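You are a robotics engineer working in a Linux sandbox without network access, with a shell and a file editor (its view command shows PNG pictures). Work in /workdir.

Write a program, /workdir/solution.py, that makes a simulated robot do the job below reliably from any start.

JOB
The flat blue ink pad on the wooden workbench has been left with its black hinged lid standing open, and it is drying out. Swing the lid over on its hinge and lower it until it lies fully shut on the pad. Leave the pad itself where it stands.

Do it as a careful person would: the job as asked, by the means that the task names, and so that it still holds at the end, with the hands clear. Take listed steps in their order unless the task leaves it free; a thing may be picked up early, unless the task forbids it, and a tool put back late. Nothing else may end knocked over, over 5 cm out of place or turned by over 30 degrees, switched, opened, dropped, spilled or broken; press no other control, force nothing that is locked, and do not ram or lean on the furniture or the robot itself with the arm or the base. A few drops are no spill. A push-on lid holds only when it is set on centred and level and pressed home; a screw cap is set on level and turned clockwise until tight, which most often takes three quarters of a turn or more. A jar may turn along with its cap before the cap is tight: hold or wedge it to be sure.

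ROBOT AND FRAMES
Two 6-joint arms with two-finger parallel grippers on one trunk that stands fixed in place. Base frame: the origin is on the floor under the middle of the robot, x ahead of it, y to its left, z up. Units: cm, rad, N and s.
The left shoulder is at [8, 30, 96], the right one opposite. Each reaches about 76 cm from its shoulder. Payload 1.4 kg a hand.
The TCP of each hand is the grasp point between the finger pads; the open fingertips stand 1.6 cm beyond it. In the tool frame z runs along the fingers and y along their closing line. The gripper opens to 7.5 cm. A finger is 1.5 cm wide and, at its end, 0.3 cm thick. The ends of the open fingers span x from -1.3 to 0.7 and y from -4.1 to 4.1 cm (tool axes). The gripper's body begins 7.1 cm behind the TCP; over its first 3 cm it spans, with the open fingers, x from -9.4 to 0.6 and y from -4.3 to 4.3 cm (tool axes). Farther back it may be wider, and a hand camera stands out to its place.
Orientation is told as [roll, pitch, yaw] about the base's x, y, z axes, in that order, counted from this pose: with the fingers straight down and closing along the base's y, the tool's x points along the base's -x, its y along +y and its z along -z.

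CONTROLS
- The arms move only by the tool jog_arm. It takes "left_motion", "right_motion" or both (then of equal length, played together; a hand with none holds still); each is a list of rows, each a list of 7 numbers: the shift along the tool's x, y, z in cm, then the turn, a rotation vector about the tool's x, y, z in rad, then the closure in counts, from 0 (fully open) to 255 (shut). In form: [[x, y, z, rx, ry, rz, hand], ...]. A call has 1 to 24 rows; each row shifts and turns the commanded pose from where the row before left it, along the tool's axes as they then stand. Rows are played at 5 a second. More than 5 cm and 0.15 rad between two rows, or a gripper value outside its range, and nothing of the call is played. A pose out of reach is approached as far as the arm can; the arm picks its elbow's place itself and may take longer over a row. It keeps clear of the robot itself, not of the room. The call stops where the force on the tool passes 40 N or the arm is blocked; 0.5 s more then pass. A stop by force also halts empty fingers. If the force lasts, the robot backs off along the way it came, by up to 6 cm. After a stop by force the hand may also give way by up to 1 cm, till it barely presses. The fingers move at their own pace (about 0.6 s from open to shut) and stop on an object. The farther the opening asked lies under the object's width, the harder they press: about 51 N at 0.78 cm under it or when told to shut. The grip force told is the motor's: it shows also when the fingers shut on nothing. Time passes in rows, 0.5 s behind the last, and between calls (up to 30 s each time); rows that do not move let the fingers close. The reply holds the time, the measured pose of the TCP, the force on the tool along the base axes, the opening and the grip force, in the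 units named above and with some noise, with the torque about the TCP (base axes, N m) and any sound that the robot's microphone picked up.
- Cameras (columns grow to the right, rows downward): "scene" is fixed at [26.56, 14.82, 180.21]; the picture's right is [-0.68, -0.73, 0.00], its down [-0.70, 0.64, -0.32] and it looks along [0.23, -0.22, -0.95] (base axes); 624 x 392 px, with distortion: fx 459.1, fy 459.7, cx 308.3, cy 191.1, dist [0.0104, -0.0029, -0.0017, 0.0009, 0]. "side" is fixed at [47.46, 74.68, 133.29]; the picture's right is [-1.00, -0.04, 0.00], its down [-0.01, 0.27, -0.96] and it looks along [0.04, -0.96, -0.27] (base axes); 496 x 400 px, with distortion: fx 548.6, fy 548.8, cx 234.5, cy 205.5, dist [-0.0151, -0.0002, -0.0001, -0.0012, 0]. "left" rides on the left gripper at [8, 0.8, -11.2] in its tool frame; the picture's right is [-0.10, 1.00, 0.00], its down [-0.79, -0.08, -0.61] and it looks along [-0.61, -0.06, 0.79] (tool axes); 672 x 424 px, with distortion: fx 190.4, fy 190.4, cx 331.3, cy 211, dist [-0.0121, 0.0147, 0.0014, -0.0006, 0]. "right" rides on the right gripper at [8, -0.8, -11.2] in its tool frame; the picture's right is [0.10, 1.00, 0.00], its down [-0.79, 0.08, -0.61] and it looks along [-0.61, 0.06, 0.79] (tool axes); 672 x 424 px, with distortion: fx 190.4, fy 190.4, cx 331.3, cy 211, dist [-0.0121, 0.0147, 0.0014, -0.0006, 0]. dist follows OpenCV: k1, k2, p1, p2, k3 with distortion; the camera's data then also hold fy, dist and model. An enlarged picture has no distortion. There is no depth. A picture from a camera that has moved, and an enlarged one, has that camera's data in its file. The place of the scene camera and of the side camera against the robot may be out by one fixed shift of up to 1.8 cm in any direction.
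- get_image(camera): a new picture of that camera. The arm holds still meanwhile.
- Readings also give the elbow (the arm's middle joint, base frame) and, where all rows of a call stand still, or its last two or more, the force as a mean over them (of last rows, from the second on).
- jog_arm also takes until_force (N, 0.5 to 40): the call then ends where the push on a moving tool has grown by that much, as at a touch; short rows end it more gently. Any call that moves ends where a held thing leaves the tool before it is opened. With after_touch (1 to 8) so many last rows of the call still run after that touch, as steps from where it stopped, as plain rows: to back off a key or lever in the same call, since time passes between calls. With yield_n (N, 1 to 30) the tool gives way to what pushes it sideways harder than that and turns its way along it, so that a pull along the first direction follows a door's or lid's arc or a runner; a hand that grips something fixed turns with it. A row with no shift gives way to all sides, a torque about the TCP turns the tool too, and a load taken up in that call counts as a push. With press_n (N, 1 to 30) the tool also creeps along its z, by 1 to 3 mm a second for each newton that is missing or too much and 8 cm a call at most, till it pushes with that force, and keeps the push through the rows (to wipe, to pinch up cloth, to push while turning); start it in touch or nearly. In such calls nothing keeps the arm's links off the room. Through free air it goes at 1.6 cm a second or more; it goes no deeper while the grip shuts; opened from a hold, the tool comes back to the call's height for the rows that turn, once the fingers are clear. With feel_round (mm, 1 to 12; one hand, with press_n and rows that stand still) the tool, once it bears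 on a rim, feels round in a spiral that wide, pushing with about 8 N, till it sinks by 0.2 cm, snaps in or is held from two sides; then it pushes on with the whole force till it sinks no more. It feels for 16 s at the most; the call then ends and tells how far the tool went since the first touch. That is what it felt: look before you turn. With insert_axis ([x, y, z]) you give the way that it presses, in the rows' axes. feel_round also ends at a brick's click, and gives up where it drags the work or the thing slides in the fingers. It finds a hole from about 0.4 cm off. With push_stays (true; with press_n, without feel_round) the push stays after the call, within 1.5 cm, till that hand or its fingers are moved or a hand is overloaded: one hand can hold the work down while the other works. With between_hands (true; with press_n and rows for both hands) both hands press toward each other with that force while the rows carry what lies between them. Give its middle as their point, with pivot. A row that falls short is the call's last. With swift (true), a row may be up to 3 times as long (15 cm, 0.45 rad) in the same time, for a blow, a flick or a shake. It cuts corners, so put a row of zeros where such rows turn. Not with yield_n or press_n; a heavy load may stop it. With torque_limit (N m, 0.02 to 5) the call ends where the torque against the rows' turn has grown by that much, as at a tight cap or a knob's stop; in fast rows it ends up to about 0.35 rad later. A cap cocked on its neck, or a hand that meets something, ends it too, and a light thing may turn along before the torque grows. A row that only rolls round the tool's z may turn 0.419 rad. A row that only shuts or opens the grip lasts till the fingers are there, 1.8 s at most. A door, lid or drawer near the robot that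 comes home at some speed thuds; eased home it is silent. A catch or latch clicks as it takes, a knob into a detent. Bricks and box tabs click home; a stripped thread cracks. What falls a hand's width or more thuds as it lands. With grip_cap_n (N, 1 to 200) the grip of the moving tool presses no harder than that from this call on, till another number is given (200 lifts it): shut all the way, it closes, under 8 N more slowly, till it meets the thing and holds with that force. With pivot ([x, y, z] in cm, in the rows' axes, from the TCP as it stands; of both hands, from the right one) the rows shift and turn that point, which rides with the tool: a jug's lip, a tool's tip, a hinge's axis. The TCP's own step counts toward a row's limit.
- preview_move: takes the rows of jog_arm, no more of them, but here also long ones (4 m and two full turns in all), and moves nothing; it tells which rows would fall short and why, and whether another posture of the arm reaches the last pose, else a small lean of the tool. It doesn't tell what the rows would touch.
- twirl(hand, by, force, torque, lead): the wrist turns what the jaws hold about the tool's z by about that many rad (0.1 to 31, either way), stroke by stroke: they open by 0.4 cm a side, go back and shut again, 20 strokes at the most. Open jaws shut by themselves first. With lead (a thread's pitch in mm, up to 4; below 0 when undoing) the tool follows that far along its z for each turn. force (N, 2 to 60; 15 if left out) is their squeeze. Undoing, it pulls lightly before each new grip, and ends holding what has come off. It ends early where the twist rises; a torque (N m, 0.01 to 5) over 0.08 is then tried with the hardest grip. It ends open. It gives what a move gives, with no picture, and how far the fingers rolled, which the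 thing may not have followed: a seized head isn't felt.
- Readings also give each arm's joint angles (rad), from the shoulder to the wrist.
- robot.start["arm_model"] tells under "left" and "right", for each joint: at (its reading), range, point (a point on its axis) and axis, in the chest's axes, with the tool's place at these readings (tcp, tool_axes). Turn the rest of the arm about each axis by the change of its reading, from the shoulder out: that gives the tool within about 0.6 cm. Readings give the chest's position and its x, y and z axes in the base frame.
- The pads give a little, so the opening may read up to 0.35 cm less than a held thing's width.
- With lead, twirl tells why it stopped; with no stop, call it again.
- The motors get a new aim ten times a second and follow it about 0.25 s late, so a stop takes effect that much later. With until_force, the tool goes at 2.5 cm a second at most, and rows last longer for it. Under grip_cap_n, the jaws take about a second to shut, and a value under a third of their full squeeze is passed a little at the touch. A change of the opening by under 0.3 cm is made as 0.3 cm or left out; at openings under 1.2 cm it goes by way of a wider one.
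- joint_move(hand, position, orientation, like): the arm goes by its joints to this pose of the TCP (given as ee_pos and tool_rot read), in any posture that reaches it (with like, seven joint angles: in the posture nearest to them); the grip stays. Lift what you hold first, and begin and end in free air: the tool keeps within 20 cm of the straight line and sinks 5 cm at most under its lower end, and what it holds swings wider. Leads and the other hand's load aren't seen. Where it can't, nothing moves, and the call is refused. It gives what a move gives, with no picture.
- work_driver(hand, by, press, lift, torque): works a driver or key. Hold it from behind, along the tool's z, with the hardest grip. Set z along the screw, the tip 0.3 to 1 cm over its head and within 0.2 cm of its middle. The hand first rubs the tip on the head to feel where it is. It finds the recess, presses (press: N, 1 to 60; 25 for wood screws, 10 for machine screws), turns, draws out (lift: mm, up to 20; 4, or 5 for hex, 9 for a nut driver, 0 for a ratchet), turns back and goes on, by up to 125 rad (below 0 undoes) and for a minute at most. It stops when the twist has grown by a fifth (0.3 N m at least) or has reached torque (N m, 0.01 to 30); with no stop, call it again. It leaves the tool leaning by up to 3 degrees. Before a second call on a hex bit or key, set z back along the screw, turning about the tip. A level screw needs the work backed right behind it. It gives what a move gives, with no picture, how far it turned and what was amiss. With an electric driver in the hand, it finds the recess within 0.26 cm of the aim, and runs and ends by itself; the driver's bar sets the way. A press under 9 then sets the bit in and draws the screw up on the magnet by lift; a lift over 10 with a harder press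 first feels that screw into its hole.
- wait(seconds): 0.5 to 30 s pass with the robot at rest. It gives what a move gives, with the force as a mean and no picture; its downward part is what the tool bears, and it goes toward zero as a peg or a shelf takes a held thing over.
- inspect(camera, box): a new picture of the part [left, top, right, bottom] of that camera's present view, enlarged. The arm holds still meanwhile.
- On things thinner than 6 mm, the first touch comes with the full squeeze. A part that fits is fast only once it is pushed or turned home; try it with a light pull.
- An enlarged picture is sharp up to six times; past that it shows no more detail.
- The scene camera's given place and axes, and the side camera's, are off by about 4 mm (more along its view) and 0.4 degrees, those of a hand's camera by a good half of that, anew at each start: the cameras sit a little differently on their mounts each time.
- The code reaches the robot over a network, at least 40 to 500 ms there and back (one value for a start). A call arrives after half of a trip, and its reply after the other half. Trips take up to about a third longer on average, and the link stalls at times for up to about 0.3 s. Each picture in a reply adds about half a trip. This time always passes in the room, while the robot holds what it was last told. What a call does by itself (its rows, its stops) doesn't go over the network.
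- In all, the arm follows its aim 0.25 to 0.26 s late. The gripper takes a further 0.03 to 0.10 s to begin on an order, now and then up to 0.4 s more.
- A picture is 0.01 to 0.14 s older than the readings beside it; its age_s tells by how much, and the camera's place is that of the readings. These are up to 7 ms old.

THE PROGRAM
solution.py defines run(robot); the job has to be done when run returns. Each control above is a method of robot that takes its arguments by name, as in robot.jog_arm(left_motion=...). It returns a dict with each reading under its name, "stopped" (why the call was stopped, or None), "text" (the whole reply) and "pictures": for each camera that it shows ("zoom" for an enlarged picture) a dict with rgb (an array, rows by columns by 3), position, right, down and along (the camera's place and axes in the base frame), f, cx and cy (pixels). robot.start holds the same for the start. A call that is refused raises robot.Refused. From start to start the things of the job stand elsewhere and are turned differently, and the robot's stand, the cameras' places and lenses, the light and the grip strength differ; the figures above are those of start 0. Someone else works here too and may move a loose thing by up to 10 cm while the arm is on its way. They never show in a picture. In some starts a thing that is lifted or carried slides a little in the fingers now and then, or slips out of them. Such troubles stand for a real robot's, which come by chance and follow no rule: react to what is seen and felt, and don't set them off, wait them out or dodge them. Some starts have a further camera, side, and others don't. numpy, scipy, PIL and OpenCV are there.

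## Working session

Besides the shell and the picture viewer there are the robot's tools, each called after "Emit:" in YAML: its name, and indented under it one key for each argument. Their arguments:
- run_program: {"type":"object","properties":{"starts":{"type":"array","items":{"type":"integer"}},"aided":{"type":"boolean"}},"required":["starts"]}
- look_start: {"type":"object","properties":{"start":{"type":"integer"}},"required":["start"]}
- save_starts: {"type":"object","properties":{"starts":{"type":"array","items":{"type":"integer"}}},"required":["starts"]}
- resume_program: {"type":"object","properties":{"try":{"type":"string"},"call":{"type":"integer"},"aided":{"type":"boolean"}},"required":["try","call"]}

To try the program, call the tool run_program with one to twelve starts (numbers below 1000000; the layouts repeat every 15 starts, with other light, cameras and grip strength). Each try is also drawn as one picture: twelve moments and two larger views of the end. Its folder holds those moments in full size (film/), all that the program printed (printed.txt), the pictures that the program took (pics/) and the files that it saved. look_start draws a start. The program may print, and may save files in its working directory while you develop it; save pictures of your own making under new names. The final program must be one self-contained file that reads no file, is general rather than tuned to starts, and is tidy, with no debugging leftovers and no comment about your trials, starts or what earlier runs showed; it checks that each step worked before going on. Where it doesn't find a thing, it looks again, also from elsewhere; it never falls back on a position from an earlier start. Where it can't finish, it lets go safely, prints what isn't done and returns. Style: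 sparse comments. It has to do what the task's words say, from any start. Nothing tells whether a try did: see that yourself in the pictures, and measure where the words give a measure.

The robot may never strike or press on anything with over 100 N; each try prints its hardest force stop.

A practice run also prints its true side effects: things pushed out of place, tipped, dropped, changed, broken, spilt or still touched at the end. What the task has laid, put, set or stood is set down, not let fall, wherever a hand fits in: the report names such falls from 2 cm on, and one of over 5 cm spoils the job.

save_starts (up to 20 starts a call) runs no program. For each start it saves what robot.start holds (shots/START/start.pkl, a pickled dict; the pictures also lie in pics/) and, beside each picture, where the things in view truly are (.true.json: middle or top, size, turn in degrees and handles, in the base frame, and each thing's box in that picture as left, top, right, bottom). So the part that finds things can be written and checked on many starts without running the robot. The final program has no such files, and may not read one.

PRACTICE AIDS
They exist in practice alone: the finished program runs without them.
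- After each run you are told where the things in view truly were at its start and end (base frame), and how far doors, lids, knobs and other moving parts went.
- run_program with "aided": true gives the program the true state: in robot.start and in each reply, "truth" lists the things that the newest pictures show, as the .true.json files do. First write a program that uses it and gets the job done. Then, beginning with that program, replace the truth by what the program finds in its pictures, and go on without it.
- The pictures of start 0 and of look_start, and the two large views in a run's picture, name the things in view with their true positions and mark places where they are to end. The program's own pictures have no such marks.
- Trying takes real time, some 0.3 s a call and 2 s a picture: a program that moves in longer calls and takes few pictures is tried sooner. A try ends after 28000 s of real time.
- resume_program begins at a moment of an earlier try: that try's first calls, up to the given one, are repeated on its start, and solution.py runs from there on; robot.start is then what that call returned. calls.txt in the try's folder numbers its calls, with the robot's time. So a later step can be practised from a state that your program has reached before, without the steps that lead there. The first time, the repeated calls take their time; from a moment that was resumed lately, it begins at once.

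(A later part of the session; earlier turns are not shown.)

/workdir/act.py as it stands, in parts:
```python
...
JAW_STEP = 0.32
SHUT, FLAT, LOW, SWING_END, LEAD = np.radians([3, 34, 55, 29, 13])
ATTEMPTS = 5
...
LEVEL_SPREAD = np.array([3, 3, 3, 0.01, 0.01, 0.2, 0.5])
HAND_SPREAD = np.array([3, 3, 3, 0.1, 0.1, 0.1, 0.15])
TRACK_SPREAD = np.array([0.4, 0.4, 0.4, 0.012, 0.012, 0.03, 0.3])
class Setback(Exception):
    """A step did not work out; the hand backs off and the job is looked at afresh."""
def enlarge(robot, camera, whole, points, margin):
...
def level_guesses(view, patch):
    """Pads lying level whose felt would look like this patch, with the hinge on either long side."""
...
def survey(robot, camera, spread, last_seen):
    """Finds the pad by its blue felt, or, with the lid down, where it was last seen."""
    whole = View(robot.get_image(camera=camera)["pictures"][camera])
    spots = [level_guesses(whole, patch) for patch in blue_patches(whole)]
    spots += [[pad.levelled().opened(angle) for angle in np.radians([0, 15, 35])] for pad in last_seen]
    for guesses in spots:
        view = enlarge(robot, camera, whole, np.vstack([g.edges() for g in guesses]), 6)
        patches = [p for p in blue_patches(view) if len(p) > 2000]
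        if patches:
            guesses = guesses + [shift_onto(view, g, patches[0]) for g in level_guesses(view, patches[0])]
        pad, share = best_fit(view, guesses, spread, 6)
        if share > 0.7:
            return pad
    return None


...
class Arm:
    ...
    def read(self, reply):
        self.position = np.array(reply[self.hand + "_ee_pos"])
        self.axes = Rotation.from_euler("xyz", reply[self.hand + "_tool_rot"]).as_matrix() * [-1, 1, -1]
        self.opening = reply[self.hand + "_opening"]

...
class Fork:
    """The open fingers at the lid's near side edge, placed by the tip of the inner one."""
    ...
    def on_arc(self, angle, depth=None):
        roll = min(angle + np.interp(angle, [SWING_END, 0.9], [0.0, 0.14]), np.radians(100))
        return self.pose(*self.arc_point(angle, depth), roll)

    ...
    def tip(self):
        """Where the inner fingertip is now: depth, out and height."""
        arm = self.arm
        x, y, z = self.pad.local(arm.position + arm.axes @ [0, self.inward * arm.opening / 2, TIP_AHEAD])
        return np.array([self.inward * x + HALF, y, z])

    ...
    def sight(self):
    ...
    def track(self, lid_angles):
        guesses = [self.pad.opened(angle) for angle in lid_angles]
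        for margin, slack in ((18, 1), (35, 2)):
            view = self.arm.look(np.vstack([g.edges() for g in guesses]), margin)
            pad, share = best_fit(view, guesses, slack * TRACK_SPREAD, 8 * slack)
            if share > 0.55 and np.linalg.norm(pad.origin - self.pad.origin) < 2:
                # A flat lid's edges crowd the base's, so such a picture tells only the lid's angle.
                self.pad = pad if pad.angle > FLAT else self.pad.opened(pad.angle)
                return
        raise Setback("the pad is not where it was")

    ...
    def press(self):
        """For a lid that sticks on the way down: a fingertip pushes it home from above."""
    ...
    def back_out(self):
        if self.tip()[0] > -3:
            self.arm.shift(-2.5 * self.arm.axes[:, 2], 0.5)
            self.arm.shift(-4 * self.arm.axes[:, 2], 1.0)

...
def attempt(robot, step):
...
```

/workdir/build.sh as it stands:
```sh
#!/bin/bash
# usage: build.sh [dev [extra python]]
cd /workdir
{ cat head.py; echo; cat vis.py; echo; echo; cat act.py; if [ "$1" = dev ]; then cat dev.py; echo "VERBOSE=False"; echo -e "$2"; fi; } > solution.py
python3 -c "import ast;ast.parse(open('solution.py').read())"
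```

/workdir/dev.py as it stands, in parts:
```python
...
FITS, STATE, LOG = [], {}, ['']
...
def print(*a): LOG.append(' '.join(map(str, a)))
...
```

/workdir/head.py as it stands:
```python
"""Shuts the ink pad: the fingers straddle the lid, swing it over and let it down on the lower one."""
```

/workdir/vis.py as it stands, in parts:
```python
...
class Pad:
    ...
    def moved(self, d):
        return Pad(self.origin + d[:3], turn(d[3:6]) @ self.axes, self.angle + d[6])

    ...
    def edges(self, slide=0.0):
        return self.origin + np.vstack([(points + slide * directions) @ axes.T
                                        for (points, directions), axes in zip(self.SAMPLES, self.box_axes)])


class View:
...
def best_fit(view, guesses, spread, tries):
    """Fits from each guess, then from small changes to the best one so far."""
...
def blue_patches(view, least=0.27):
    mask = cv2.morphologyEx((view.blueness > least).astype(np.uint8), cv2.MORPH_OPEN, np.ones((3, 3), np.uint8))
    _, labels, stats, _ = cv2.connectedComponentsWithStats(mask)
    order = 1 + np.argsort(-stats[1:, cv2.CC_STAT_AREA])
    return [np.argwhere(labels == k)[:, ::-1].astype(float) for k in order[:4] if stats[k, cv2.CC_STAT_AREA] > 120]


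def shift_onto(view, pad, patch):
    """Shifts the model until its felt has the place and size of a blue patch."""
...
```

```bash
cd /workdir && python3 - <<'EOF'
s=open('act.py').read()
def rep(a,b):
    global s
    assert s.count(a)==1,(a,s.count(a))
    s=s.replace(a,b)
rep("np.radians([3, 34, 55, 29, 13])","np.radians([3, 34, 45, 29, 13])")
rep("slack * TRACK_SPREAD, 8 * slack)","slack * TRACK_SPREAD, 20)")
rep("[SWING_END, 0.9], [0.0, 0.14]","[SWING_END, 0.9], [-0.06, 0.14]")
rep('''    for guesses in spots:
        view = enlarge(''','''    best, best_share = None, 0.6
    for guesses in spots:
        view = enlarge(''')
rep('''        pad, share = best_fit(view, guesses, spread, 6)
        if share > 0.7:
            return pad
    return None
''','''        pad, share = best_fit(view, guesses, spread, 12)
        if share > best_share:
            best, best_share = pad, share
        if best_share > 0.85:
            break
    return best
''')
open('act.py','w').write(s)
EOF
cat > x_spots.py <<'EOF'
def _run(robot):
    arms = [Arm(robot, hand) for hand in ("right", "left")]
    def allspots(camera, spread):
        whole = View(robot.get_image(camera=camera)["pictures"][camera])
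        print(camera, [(len(p), p.mean(0).round()) for p in blue_patches(whole)])
        for guesses in [level_guesses(whole, patch) for patch in blue_patches(whole)]:
            view = enlarge(robot, camera, whole, np.vstack([g.edges() for g in guesses]), 6)
            patches = [p for p in blue_patches(view) if len(p) > 2000]
            if patches:
                guesses = guesses + [shift_onto(view, g, patches[0]) for g in level_guesses(view, patches[0])]
            best_fit(view, guesses, spread, 12)
    for c in ("scene", "side"):
        if c in robot.start["pictures"]: allspots(c, LEVEL_SPREAD)
    for arm in arms:
        attempt(robot, arm.stand_by)
        allspots(arm.hand, HAND_SPREAD)
EOF
./build.sh dev "$(cat x_spots.py)"
```

```text
(no output)
```

Emit:
run_program:
  starts: [0,2,9]
  aided: true

```text
start 0: the program ran to its end; ended at 14 s after 10 calls; force stops 0; side effects: none; picture: runs/016_start0/film.png
truly, at the start (base frame, cm): ink pad lid middle [63.0, -10.7, 94.4], turned to 92.2 degrees (shut 0.0, open 180.0); stock card middle [54.8, 21.0, 90.0], turned -90.0 degrees; boxed bulb middle [57.8, 37.0, 95.7], turned -77.0 degrees; boxed bulb middle [54.8, 48.0, 95.7], turned -90.0 degrees; stock card middle [53.8, 5.0, 90.0], turned -85.0 degrees; right dispatch bench drawer middle [64.5, -15.9, 77.8], slid to 0.0 (shut 0.0, open 41.5); ink pad middle [63.0, -6.4, 90.7], turned -180.0 degrees; boxed bulb middle [56.8, 60.0, 95.7], turned -78.0 degrees; rubber stamp middle [73.8, 20.2, 93.9], turned -90.0 degrees; desk fan speed dial middle [67.3, -52.0, 94.7], turned to 0.0 degrees (shut 0.0, open 120.0); sponge middle [76.8, -23.0, 91.6]; front open carton flap middle [75.3, 40.0, 107.8], turned to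 135.0 degrees (shut 0.0, open 150.0); desk fan middle [74.3, -52.0, 109.9], turned -90.0 degrees
truly, at the end (base frame, cm): ink pad lid middle [63.0, -10.7, 94.4], turned to 92.2 degrees (shut 0.0, open 180.0); boxed bulb middle [57.8, 37.0, 95.7], turned -77.0 degrees; stock card middle [54.8, 21.0, 90.0], turned -90.0 degrees; boxed bulb middle [54.8, 48.0, 95.7], turned -90.0 degrees; stock card middle [53.8, 5.0, 90.0], turned -85.0 degrees; boxed bulb middle [56.8, 60.0, 95.7], turned -78.0 degrees; front open carton flap middle [75.3, 40.0, 107.8], turned to 135.0 degrees (shut 0.0, open 150.0); ink pad middle [63.0, -6.4, 90.7], turned -180.0 degrees; desk fan speed dial middle [67.3, -52.0, 94.7], turned to 0.0 degrees (shut 0.0, open 120.0); rubber stamp middle [73.8, 20.2, 93.9], turned -90.0 degrees; desk fan vanes middle [70.1, -52.0, 116.5], turned to 0.0 degrees (shut 0.0, open 180.0); sponge middle [76.8, -23.0, 91.6]; right dispatch bench drawer middle [64.5, -15.9, 77.8], slid to 0.0 (shut 0.0, open 41.5); desk fan middle [74.3, -52.0, 109.9], turned -90.0 degrees
truly, parts that move: ink pad lid turns from 0 (shut) to 180 (open) degrees: 92.2 at the start, 92.2 to 92.2 on the way, 92.2 at the end; right dispatch bench drawer slides from 0 (shut) to 415 (open) mm: 0 at the start, 0 to 0 on the way, 0 at the end; desk fan speed dial turns from 0 (shut) to 120 (open) degrees: 0 at the start, 0 to 0 on the way, 0 at the end; front open carton flap turns from 0 (shut) to 150 (open) degrees: 135 at the start, 135 to 135 on the way, 135 at the end; desk fan vanes turns from 0 (shut) to 180 (open) degrees: 0 at the start, 0 to 0 on the way, 0 at the end
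fit3 [65.79 -9.52 90.86] rot [ 0.3 -1.9  1.5] ang 93.0 true 92.2 sh 0.95 tip  2.6s

start 2: the program ran to its end; ended at 12 s after 9 calls; force stops 0; side effects: none; picture: runs/016_start2/film.png
truly, at the start (base frame, cm): ink pad lid middle [63.0, -15.7, 94.4], turned to 92.2 degrees (shut 0.0, open 180.0); boxed bulb middle [57.8, 32.0, 95.7], turned -77.0 degrees; stock card middle [54.8, 16.0, 90.0], turned -90.0 degrees; boxed bulb middle [54.8, 43.0, 95.7], turned -90.0 degrees; right dispatch bench drawer middle [64.5, -20.9, 77.8], slid to 0.0 (shut 0.0, open 41.5); ink pad middle [63.0, -11.4, 90.7], turned -180.0 degrees; boxed bulb middle [56.8, 55.0, 95.7], turned -78.0 degrees; stock card middle [53.8, 0.0, 90.0], turned -85.0 degrees; sponge middle [76.8, -28.0, 91.6]; rubber stamp middle [73.8, -14.3, 93.9], turned -90.0 degrees; desk fan speed dial middle [67.3, -57.0, 94.7], turned to 0.0 degrees (shut 0.0, open 120.0); front open carton flap middle [75.3, 35.0, 107.8], turned to 135.0 degrees (shut 0.0, open 150.0); left dispatch bench drawer middle [64.5, 64.9, 77.8], slid to 0.0 (shut 0.0, open 41.5)
truly, at the end (base frame, cm): ink pad lid middle [63.0, -15.7, 94.4], turned to 92.2 degrees (shut 0.0, open 180.0); boxed bulb middle [57.8, 32.0, 95.7], turned -77.0 degrees; boxed bulb middle [54.8, 43.0, 95.7], turned -90.0 degrees; stock card middle [54.8, 16.0, 90.0], turned -90.0 degrees; boxed bulb middle [56.8, 55.0, 95.7], turned -78.0 degrees; ink pad middle [63.0, -11.4, 90.7], turned -180.0 degrees; front open carton flap middle [75.3, 35.0, 107.8], turned to 135.0 degrees (shut 0.0, open 150.0); stock card middle [53.8, 0.0, 90.0], turned -85.0 degrees; right dispatch bench drawer middle [64.5, -20.9,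 77.8], slid to 0.0 (shut 0.0, open 41.5); sponge middle [76.8, -28.0, 91.6]; rubber stamp middle [73.8, -14.3, 93.9], turned -90.0 degrees; desk fan speed dial middle [67.3, -57.0, 94.7], turned to 0.0 degrees (shut 0.0, open 120.0); desk fan vanes middle [70.1, -57.0, 116.5], turned to 0.0 degrees (shut 0.0, open 180.0); desk fan middle [74.3, -57.0, 109.9], turned -90.0 degrees
truly, parts that move: ink pad lid turns from 0 (shut) to 180 (open) degrees: 92.2 at the start, 92.2 to 92.2 on the way, 92.2 at the end; right dispatch bench drawer slides from 0 (shut) to 415 (open) mm: 0 at the start, 0 to 0 on the way, 0 at the end; desk fan speed dial turns from 0 (shut) to 120 (open) degrees: 0 at the start, 0 to 0 on the way, 0 at the end; front open carton flap turns from 0 (shut) to 150 (open) degrees: 135 at the start, 135 to 135 on the way, 135 at the end; left dispatch bench drawer slides from 0 (shut) to 415 (open) mm: 0 at the start, 0 to 0 on the way, 0 at the end; desk fan vanes turns from 0 (shut) to 180 (open) degrees: 0 at the start, 0 to 0 on the way, 0 at the end
fit2 [ 65.45 -13.98  90.56] rot [-0.4  0.1  2.8] ang 92.9 true 92.2 sh 0.95 tip  2.5s

start 9: the program ran to its end; ended at 17 s after 11 calls; force stops 0; side effects: none; picture: runs/016_start9/film.png
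truly, at the start (base frame, cm): ink pad lid middle [63.0, -10.7, 94.4], turned to 92.2 degrees (shut 0.0, open 180.0); stock card middle [54.8, 21.0, 90.0], turned -90.0 degrees; boxed bulb middle [57.8, 37.0, 95.7], turned -77.0 degrees; boxed bulb middle [54.8, 48.0, 95.7], turned -90.0 degrees; stock card middle [53.8, 5.0, 90.0], turned -85.0 degrees; right dispatch bench drawer middle [64.5, -15.9, 77.8], slid to 0.0 (shut 0.0, open 41.5); rubber stamp middle [61.8, 9.0, 93.9], turned -90.0 degrees; ink pad middle [63.0, -6.4, 90.7], turned -180.0 degrees; boxed bulb middle [56.8, 60.0, 95.7], turned -78.0 degrees; desk fan speed dial middle [67.3, -52.0, 94.7], turned to 0.0 degrees (shut 0.0, open 120.0); sponge middle [76.8, -23.0, 91.6]; front open carton flap middle [75.3, 40.0, 107.8], turned to 135.0 degrees (shut 0.0, open 150.0); desk fan middle [74.3, -52.0, 109.9], turned -90.0 degrees
truly, at the end (base frame, cm): ink pad lid middle [63.0, -10.7, 94.4], turned to 92.2 degrees (shut 0.0, open 180.0); boxed bulb middle [57.8, 37.0, 95.7], turned -77.0 degrees; stock card middle [54.8, 21.0, 90.0], turned -90.0 degrees; boxed bulb middle [54.8, 48.0, 95.7], turned -90.0 degrees; stock card middle [53.8, 5.0, 90.0], turned -85.0 degrees; rubber stamp middle [61.8, 9.0, 93.9], turned -90.0 degrees; boxed bulb middle [56.8, 60.0, 95.7], turned -78.0 degrees; ink pad middle [63.0, -6.4, 90.7], turned -180.0 degrees; desk fan speed dial middle [67.3, -52.0, 94.7], turned to 0.0 degrees (shut 0.0, open 120.0); front open carton flap middle [75.3, 40.0, 107.8], turned to 135.0 degrees (shut 0.0, open 150.0); desk fan vanes middle [70.1, -52.0, 116.5], turned to 0.0 degrees (shut 0.0, open 180.0); right dispatch bench drawer middle [64.5, -15.9, 77.8],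 slid to 0.0 (shut 0.0, open 41.5); sponge middle [76.8, -23.0, 91.6]; desk fan middle [74.3, -52.0, 109.9], turned -90.0 degrees
truly, parts that move: ink pad lid turns from 0 (shut) to 180 (open) degrees: 92.2 at the start, 92.2 to 92.2 on the way, 92.2 at the end; right dispatch bench drawer slides from 0 (shut) to 415 (open) mm: 0 at the start, 0 to 0 on the way, 0 at the end; desk fan speed dial turns from 0 (shut) to 120 (open) degrees: 0 at the start, 0 to 0 on the way, 0 at the end; front open carton flap turns from 0 (shut) to 150 (open) degrees: 135 at the start, 135 to 135 on the way, 135 at the end; desk fan vanes turns from 0 (shut) to 180 (open) degrees: 0 at the start, 0 to 0 on the way, 0 at the end
fit4 [66.75 65.93 89.73] rot [   0.8    1.9 -135.4] ang 97.1 true 92.2 sh 0.20 tip  2.7s
```

```bash
cd /workdir && for d in runs/016_*; do echo $d; cut -c1-150 $d/log.txt; echo; done
```

```text
runs/016_start0

scene [(1388, array([268., 144.]))]
fit0 [ 62.54 -10.17  90.02] rot [-0.2  0.4 -0.2] ang 92.5 true 92.2 sh 0.90 tip  2.8s
side [(1344, array([157., 320.]))]
fit1 [ 63.33 -10.86  89.92] rot [-0.9  0.  -0.1] ang 92.5 true 92.2 sh 0.84 tip  2.7s
right [(407, array([447., 180.]))]
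fit2 [73.99  1.33 76.01] rot [3.8 1.1 7.3] ang 167.0 true 92.2 sh 0.37 tip  2.7s
left [(603, array([174., 211.]))]
fit3 [65.79 -9.52 90.86] rot [ 0.3 -1.9  1.5] ang 93.0 true 92.2 sh 0.95 tip  2.6s

runs/016_start2

scene [(1834, array([378., 171.]))]
fit0 [ 63.   -15.1   89.87] rot [-0.1  1.  -0.1] ang 92.4 true 92.2 sh 0.91 tip  2.8s
side []
right [(473, array([424., 197.]))]
fit1 [ 62.81 -15.02  90.35] rot [-1.3  0.2  1. ] ang 91.4 true 92.2 sh 0.68 tip  2.6s
left [(617, array([156., 211.]))]
fit2 [ 65.45 -13.98  90.56] rot [-0.4  0.1  2.8] ang 92.9 true 92.2 sh 0.95 tip  2.5s

runs/016_start9

scene [(2048, array([382., 271.]))]
fit0 [63.68 -9.71 90.15] rot [ 0.1 -0.2  0.1] ang 92.5 true 92.2 sh 0.74 tip  2.6s
side []
right [(397, array([446., 201.]))]
fit1 [71.07 -1.29 85.03] rot [19.1  8.4 34.1] ang 122.6 true 92.2 sh 0.44 tip  2.6s
left [(929, array([163., 203.])), (223, array([575., 192.])), (148, array([490., 194.]))]
fit2 [ 62.92 -10.18  89.44] rot [ 0.9  0.8 -1. ] ang 93.1 true 92.2 sh 0.95 tip  2.5s
fit3 [73.8  60.9  90.65] rot [15.5  9.7 41.1] ang 166.6 true 92.2 sh 0.43 tip  2.5s
fit4 [66.75 65.93 89.73] rot [   0.8    1.9 -135.4] ang 97.1 true 92.2 sh 0.20 tip  2.7s
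```

```bash
cd /workdir && cat > x_faults.py <<'EOF'
VERBOSE=False
N={'survey':0,'check':0,'find':0}
_survey=survey
def survey(robot,camera,spread,last_seen):
    if N['find']>=3 and camera in('scene','side'): return None
    pad=_survey(robot,camera,spread,last_seen)
    if pad and N['find']==1: print('INJECT offset'); pad=pad.moved(np.array([-3,8.5,0,0,0,0.15,0]))
    return pad
_find=find_pad
def find_pad(*a):
    N['find']+=1; return _find(*a)
_check=Fork.check_lid
def _ck(self):
    _check(self); N['check']+=1
    if N['check']==2: raise Setback('INJECT mid-swing')
Fork.check_lid=_ck
_run0=_run
def _run(robot):
    _run0(robot)
    f=STATE['fork']; print('press on shut lid', STATE.get('pad'))
    def step():
        f.sight(); f.press(); print('pressed', f.tip(), STATE.get('pad')); f.back_out(); print('out', f.tip()); f.track(np.radians([0,4,10]))
    attempt(robot,step); attempt(robot,f.arm.stand_by); print('end',STATE.get('pad'))
EOF
./build.sh dev "$(cat x_faults.py)"
```

```text
(no output)
```

Emit:
run_program:
  starts: [3,5]
  aided: true

```text
start 3: the program ran to its end; ended at 171 s after 119 calls; force stops 0; side effects: none; picture: runs/017_start3/film.png
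truly, at the start (base frame, cm): ink pad lid middle [63.0, -15.7, 94.4], turned to 92.2 degrees (shut 0.0, open 180.0); boxed bulb middle [57.8, 32.0, 95.7], turned -77.0 degrees; stock card middle [54.8, 16.0, 90.0], turned -90.0 degrees; boxed bulb middle [54.8, 43.0, 95.7], turned -90.0 degrees; right dispatch bench drawer middle [64.5, -20.9, 77.8], slid to 0.0 (shut 0.0, open 41.5); ink pad middle [63.0, -11.4, 90.7], turned -180.0 degrees; boxed bulb middle [56.8, 55.0, 95.7], turned -78.0 degrees; stock card middle [53.8, 0.0, 90.0], turned -85.0 degrees; rubber stamp middle [65.4, 4.0, 93.9], turned -90.0 degrees; sponge middle [76.8, -28.0, 91.6]; desk fan speed dial middle [67.3, -57.0, 94.7], turned to 0.0 degrees (shut 0.0, open 120.0); front open carton flap middle [75.3, 35.0, 107.8], turned to 135.0 degrees (shut 0.0, open 150.0); left dispatch bench drawer middle [64.5, 64.9, 77.8], slid to 0.0 (shut 0.0, open 41.5)
truly, at the end (base frame, cm): ink pad lid middle [63.0, -11.4, 91.4], turned to -0.0 degrees (shut 0.0, open 180.0); boxed bulb middle [57.8, 32.0, 95.7], turned -77.0 degrees; stock card middle [54.8, 16.0, 90.0], turned -90.0 degrees; boxed bulb middle [54.8, 43.0, 95.7], turned -90.0 degrees; boxed bulb middle [56.8, 55.0, 95.7], turned -78.0 degrees; ink pad middle [63.0, -11.4, 90.7], turned 180.0 degrees; stock card middle [53.8, 0.0, 90.0], turned -85.0 degrees; right dispatch bench drawer middle [64.5, -20.9, 77.8], slid to 0.0 (shut 0.0, open 41.5); rubber stamp middle [65.4, 4.0, 93.9], turned -90.0 degrees; sponge middle [76.8, -28.0, 91.6]; desk fan speed dial middle [67.3, -57.0, 94.7], turned to 0.0 degrees (shut 0.0, open 120.0); front open carton flap middle [75.3, 35.0, 107.8], turned to 135.0 degrees (shut 0.0, open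 150.0); desk fan vanes middle [70.1, -57.0, 116.5], turned to 0.0 degrees (shut 0.0, open 180.0); desk fan middle [74.3, -57.0, 109.9], turned -90.0 degrees; left dispatch bench drawer middle [64.5, 64.9, 77.8], slid to 0.0 (shut 0.0, open 41.5)
truly, parts that move: ink pad lid turns from 0 (shut) to 180 (open) degrees: 92.2 at the start, -0 to 92.2 on the way, -0 at the end; right dispatch bench drawer slides from 0 (shut) to 415 (open) mm: 0 at the start, 0 to 0 on the way, 0 at the end; desk fan speed dial turns from 0 (shut) to 120 (open) degrees: 0 at the start, 0 to 0 on the way, 0 at the end; front open carton flap turns from 0 (shut) to 150 (open) degrees: 135 at the start, 135 to 135 on the way, 135 at the end; left dispatch bench drawer slides from 0 (shut) to 415 (open) mm: 0 at the start, 0 to 0 on the way, 0 at the end; desk fan vanes turns from 0 (shut) to 180 (open) degrees: 0 at the start, 0 to 0 on the way, 0 at the end; right open carton flap turns from 0 (shut) to 150 (open) degrees: 118 at the start, 118 to 118 on the way, 118 at the end
end ([63.0, -11.4, 90.7], 180.0)

start 5: the program ran to its end; ended at 195 s after 116 calls; force stops 0; side effects: none; picture: runs/017_start5/film.png
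truly, at the start (base frame, cm): ink pad lid middle [63.0, -10.7, 94.4], turned to 92.2 degrees (shut 0.0, open 180.0); stock card middle [54.8, 21.0, 90.0], turned -90.0 degrees; boxed bulb middle [57.8, 37.0, 95.7], turned -77.0 degrees; boxed bulb middle [54.8, 48.0, 95.7], turned -90.0 degrees; stock card middle [53.8, 5.0, 90.0], turned -85.0 degrees; right dispatch bench drawer middle [64.5, -15.9, 77.8], slid to 0.0 (shut 0.0, open 41.5); rubber stamp middle [61.6, 9.0, 93.9], turned -90.0 degrees; ink pad middle [63.0, -6.4, 90.7], turned -180.0 degrees; boxed bulb middle [56.8, 60.0, 95.7], turned -78.0 degrees; desk fan speed dial middle [67.3, -52.0, 94.7], turned to 0.0 degrees (shut 0.0, open 120.0); sponge middle [76.8, -23.0, 91.6]; front open carton flap middle [75.3, 40.0, 107.8], turned to 135.0 degrees (shut 0.0, open 150.0); desk fan middle [74.3, -52.0, 109.9], turned -90.0 degrees
truly, at the end (base frame, cm): ink pad lid middle [63.0, -6.4, 91.4], turned to -0.0 degrees (shut 0.0, open 180.0); stock card middle [54.8, 21.0, 90.0], turned -90.0 degrees; boxed bulb middle [57.8, 37.0, 95.7], turned -77.0 degrees; boxed bulb middle [54.8, 48.0, 95.7], turned -90.0 degrees; stock card middle [53.8, 5.0, 90.0], turned -85.0 degrees; rubber stamp middle [61.6, 9.0, 93.9], turned -90.0 degrees; ink pad middle [63.0, -6.4, 90.7], turned -180.0 degrees; desk fan speed dial middle [67.3, -52.0, 94.7], turned to 0.0 degrees (shut 0.0, open 120.0); boxed bulb middle [56.8, 60.0, 95.7], turned -78.0 degrees; desk fan vanes middle [70.1, -52.0, 116.5], turned to 0.0 degrees (shut 0.0, open 180.0); right dispatch bench drawer middle [64.5, -15.9, 77.8], slid to 0.0 (shut 0.0, open 41.5); sponge middle [76.8, -23.0, 91.6]; desk fan middle [74.3, -52.0,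 109.9], turned -90.0 degrees; front open carton flap middle [75.3, 40.0, 107.8], turned to 135.0 degrees (shut 0.0, open 150.0)
truly, parts that move: ink pad lid turns from 0 (shut) to 180 (open) degrees: 92.2 at the start, -0 to 92.2 on the way, -0 at the end; right dispatch bench drawer slides from 0 (shut) to 415 (open) mm: 0 at the start, 0 to 0 on the way, 0 at the end; desk fan speed dial turns from 0 (shut) to 120 (open) degrees: 0 at the start, 0 to 0 on the way, 0 at the end; front open carton flap turns from 0 (shut) to 150 (open) degrees: 135 at the start, 135 to 135 on the way, 135 at the end; desk fan vanes turns from 0 (shut) to 180 (open) degrees: 0 at the start, 0 to 0 on the way, 0 at the end; right open carton flap turns from 0 (shut) to 150 (open) degrees: 118 at the start, 118 to 118 on the way, 118 at the end
end ([63.0, -6.4, 90.7], -180.0)
```

```bash
cd /workdir && for d in runs/017_*; do echo $d; cut -c1-130 $d/log.txt; echo; done
```

```text
runs/017_start3

fit0 [ 63.04 -15.88  90.13] rot [-0.1  0.2 -0.5] ang 92.3 true 92.2 sh 0.90 tip  2.6s
INJECT offset
plan right 55 [1. 0. 0.]
cal 7.5 [-0.37  0.07  0.36]
fit1 [59.19 -7.04 93.34] rot [ 0.6 -5.7  7.1] ang 98.9 true 92.2 sh 0.26 tip [-4.29  2.5   8.65] 3.6s
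Setback: the hand camera does not find the pad where it was.
fit2 [ 63.11 -15.9   89.94] rot [-0.   0.1 -0.5] ang 92.5 true 92.2 sh 0.88 tip  2.6s
plan right 55 [1. 0. 0.]
cal 7.5 [-0.33  0.1   0.33]
fit3 [ 63.29 -14.07  93.12] rot [-0.7 -4.   1.2] ang 92.8 true 92.2 sh 0.87 tip [-5.63  1.32  8.03] 3.8s
fit4 [ 63.13 -14.47  93.1 ] rot [-0.6 -4.2  1.9] ang 91.6 true 92.2 sh 0.86 tip [-2.96  1.63  5.92] 1.2s
fit5 [ 62.94 -14.61  93.03] rot [-1.1 -4.3  0.8] ang 92.4 true 92.2 sh 0.76 tip [-1.32  0.95  5.17] 1.2s
fit6 [ 63.2  -14.68  92.77] rot [-0.7 -4.2  1.9] ang 91.4 true 92.2 sh 0.84 tip [2.02 1.56 6.08] 1.3s
fit7 [ 63.01 -14.75  92.81] rot [-1.2 -4.2  0.7] ang 92.3 true 92.2 sh 0.76 tip [2.32 0.93 5.93] 1.2s
fit8 [ 62.9  -14.34  92.8 ] rot [-0.9 -4.2  1. ] ang 88.1 true 88.1 sh 0.81 tip [1.95 2.11 4.56] 1.6s
fit9 [ 62.9  -14.13  92.8 ] rot [-0.6 -4.3  1. ] ang 67.3 true 67.1 sh 0.79 tip [1.56 3.71 3.87] 1.5s
Setback: INJECT mid-swing.
fit10 [79.82 -0.54 80.79] rot [ 8.1  7.5 42.1] ang 90.0 true 64.0 sh 0.33 tip [-40.88   9.59  17.95] 2.6s
fit11 [78.38 -1.04 82.1 ] rot [ 8.6  1.  46.9] ang 90.0 true 64.0 sh 0.32 tip [-36.55  12.    21.55] 1.9s
fit12 [ 63.55 -14.29  92.32] rot [-0.5 -2.8  4. ] ang 48.4 true 64.0 sh 0.62 tip [-15.81 -10.6   11.92] 1.9s
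plan right 55 [1. 0. 0.]
cal 7.5 [-0.34  0.13  0.33]
fit13 [ 63.41 -14.13  93.27] rot [-0.7 -4.   1.1] ang 64.1 true 64.0 sh 0.90 tip [-5.62  2.32  9.86] 3.8s
fit14 [ 62.88 -14.02  93.04] rot [-0.5 -4.2  1. ] ang 64.2 true 64.0 sh 0.80 tip [-2.67  3.08  4.  ] 1.1s
fit15 [ 62.92 -14.17  92.96] rot [-0.5 -4.2  0.9] ang 64.3 true 64.0 sh 0.81 tip [-1.11  3.82  4.67] 1.3s
fit16 [ 63.05 -14.45  92.77] rot [-0.6 -4.3  0.7] ang 64.2 true 64.0 sh 0.81 tip [1.73 4.02 4.87] 1.2s
fit17 [ 63.04 -14.45  92.77] rot [-0.6 -4.3  0.7] ang 64.4 true 64.0 sh 0.80 tip [1.92 3.61 4.78] 1.2s
fit18 [ 62.84 -14.07  92.73] rot [-0.5 -4.3  1.1] ang 62.5 true 62.4 sh 0.77 tip [1.77 3.76 3.41] 1.5s
fit19 [ 62.73 -13.97  92.71] rot [-0.5 -4.2  1. ] ang 40.8 true 40.5 sh 0.83 tip [1.86 4.84 3.08] 1.4s
fit20 [ 62.61 -13.89  92.76] rot [-0.1 -4.2  1.1] ang 19.4 true 19.4 sh 0.72 tip [0.83 5.64 1.47] 1.6s
   !! jog_arm ['heard: thud']
   mv tip [-0.27  6.42  0.04] gap 7.1 rel 0.43 rest -1.3 lid -0.0 ([63.0, -11.4, 90.7], 180.0) HEARD
fit21 [ 62.78 -13.74  92.99] rot [ 0.1 -4.   1. ] ang 0.0 true -0.0 sh 0.78 tip [-5.49  6.55  2.48] 1.7s
Done: the lid lies shut on the pad.
press on shut lid ([63.0, -11.4, 90.7], 180.0)
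fit22 [ 62.31 -14.38  93.68] rot [-0.  -2.7  1.8] ang -0.3 true -0.0 sh 0.92 tip [-5.89  3.5   9.48] 3.8s
fit23 [ 62.72 -14.63  92.87] rot [-0.1 -3.3  1.2] ang -0.3 true -0.0 sh 0.72 tip [2.53 5.08 3.77] 1.2s
pressed [2.78 5.63 1.  ] ([63.0, -11.4, 90.7], 180.0)
out [-2.17  6.    5.46]
fit24 [ 62.5  -14.09  93.35] rot [ 0.2 -2.3  1.1] ang -0.3 true -0.0 sh 0.74 tip [-2.46  5.63  5.72] 1.4s
end ([63.0, -11.4, 90.7], 180.0)

runs/017_start5

fit0 [ 62.96 -10.12  88.83] rot [-0.5  0.5 -0.3] ang 92.4 true 92.2 sh 0.88 tip  2.6s
INJECT offset
plan right 55 [1. 0. 0.]
cal 7.5 [ 0.2   0.02 -0.42]
fit1 [58.98  0.51 90.93] rot [1.8 1.4 6.2] ang 88.4 true 92.2 sh 0.35 tip [-5.67  0.61  8.01] 3.6s
Setback: the hand camera does not find the pad where it was.
fit2 [ 62.96 -10.11  88.82] rot [-0.5  0.4 -0.3] ang 92.4 true 92.2 sh 0.88 tip  2.6s
plan right 55 [1. 0. 0.]
cal 7.5 [ 0.17  0.   -0.42]
fit3 [63.18 -9.69 90.96] rot [1.1 0.1 0.3] ang 92.1 true 92.2 sh 0.92 tip [-6.64  2.48  7.65] 3.7s
fit4 [63.25 -9.84 91.  ] rot [ 1.3 -0.   1. ] ang 91.5 true 92.2 sh 0.83 tip [-2.67  1.58  6.34] 1.2s
fit5 [ 63.07 -10.01  91.11] rot [ 0.8 -0.  -0.5] ang 92.3 true 92.2 sh 0.79 tip [-1.29  1.07  5.05] 1.2s
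fit6 [ 63.07 -10.01  91.09] rot [ 0.7  0.  -0.6] ang 92.5 true 92.2 sh 0.82 tip [2.26 1.21 5.81] 1.2s
fit7 [62.93 -9.68 91.08] rot [ 0.8  0.1 -0.3] ang 89.0 true 88.9 sh 0.79 tip [2.06 2.07 5.15] 1.7s
fit8 [62.96 -9.66 91.03] rot [ 1.  -0.3 -0.3] ang 67.2 true 67.4 sh 0.79 tip [1.85 3.74 3.97] 1.6s
Setback: INJECT mid-swing.
fit9 [84.64 10.23 76.23] rot [ 0.7 -1.6 47.8] ang 91.4 true 62.4 sh 0.19 tip [-49.16   6.82  28.76] 2.7s
fit10 [ 62.51 -10.71  90.31] rot [-11.1   1.4   1.4] ang 11.8 true 62.4 sh 0.40 tip [-15.35 -17.29   9.32] 1.8s
fit11 [ 63.41 -10.2   90.59] rot [-0.3 -0.2 -0.5] ang 43.0 true 62.4 sh 0.70 tip [-15.4  -16.39  12.69] 2.0s
plan right 55 [1. 0. 0.]
cal 7.5 [ 0.21 -0.   -0.45]
fit12 [63.08 -9.74 91.01] rot [ 0.8  0.2 -0.4] ang 62.6 true 62.4 sh 0.88 tip [-5.92  2.78  9.6 ] 3.6s
fit13 [62.93 -9.68 91.02] rot [ 1.  -0.1 -0.3] ang 62.2 true 62.4 sh 0.78 tip [-2.96  3.26  4.54] 1.3s
fit14 [63.   -9.97 90.99] rot [ 0.9 -0.1 -0.6] ang 62.4 true 62.4 sh 0.79 tip [-1.09  4.47  4.78] 1.2s
fit15 [63.03 -9.94 91.01] rot [ 0.9 -0.2 -0.6] ang 62.4 true 62.4 sh 0.79 tip [-0.88  3.86  4.68] 1.2s
fit16 [63.01 -9.97 91.01] rot [ 0.9 -0.1 -0.5] ang 62.1 true 62.4 sh 0.79 tip [1.71 3.62 3.81] 1.2s
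fit17 [62.92 -9.66 90.99] rot [ 1.  -0.3 -0.3] ang 61.3 true 61.4 sh 0.78 tip [1.77 3.95 3.62] 1.6s
fit18 [62.9  -9.62 90.95] rot [ 0.9 -0.3 -0.3] ang 40.2 true 40.0 sh 0.72 tip [1.64 4.89 3.03] 1.7s
fit19 [62.93 -9.6  90.94] rot [ 0.9 -0.3 -0.2] ang 21.3 true 20.9 sh 0.66 tip [0.73 5.69 1.65] 1.7s
   !! jog_arm ['heard: thud']
   mv tip [-0.12  6.09  0.33] gap 5.6 rel 0.49 rest 2.3 lid -0.0 ([63.0, -6.4, 90.7], -180.0) HEARD
fit20 [62.65 -9.83 91.14] rot [1.6 0.2 0.3] ang -0.3 true -0.0 sh 0.86 tip [-5.12  6.8   2.92] 1.8s
Done: the lid lies shut on the pad.
press on shut lid ([63.0, -6.4, 90.7], -180.0)
fit21 [ 62.07 -10.1   91.44] rot [1.3 1.3 0.7] ang -0.2 true -0.0 sh 0.89 tip [-5.85  3.52  9.7 ] 3.7s
fit22 [63.03 -9.93 91.  ] rot [ 0.7 -0.1 -0.4] ang -0.1 true -0.0 sh 0.80 tip [2.39 4.65 4.54] 1.2s
pressed [2.96 5.68 1.41] ([63.0, -6.4, 90.7], -180.0)
out [-2.01  6.1   5.03]
fit23 [ 62.49 -10.03  91.37] rot [ 1.3  1.4 -0. ] ang -0.1 true -0.0 sh 0.82 tip [-2.52  5.92  5.04] 1.5s
end ([63.0, -6.4, 90.7], -180.0)
```

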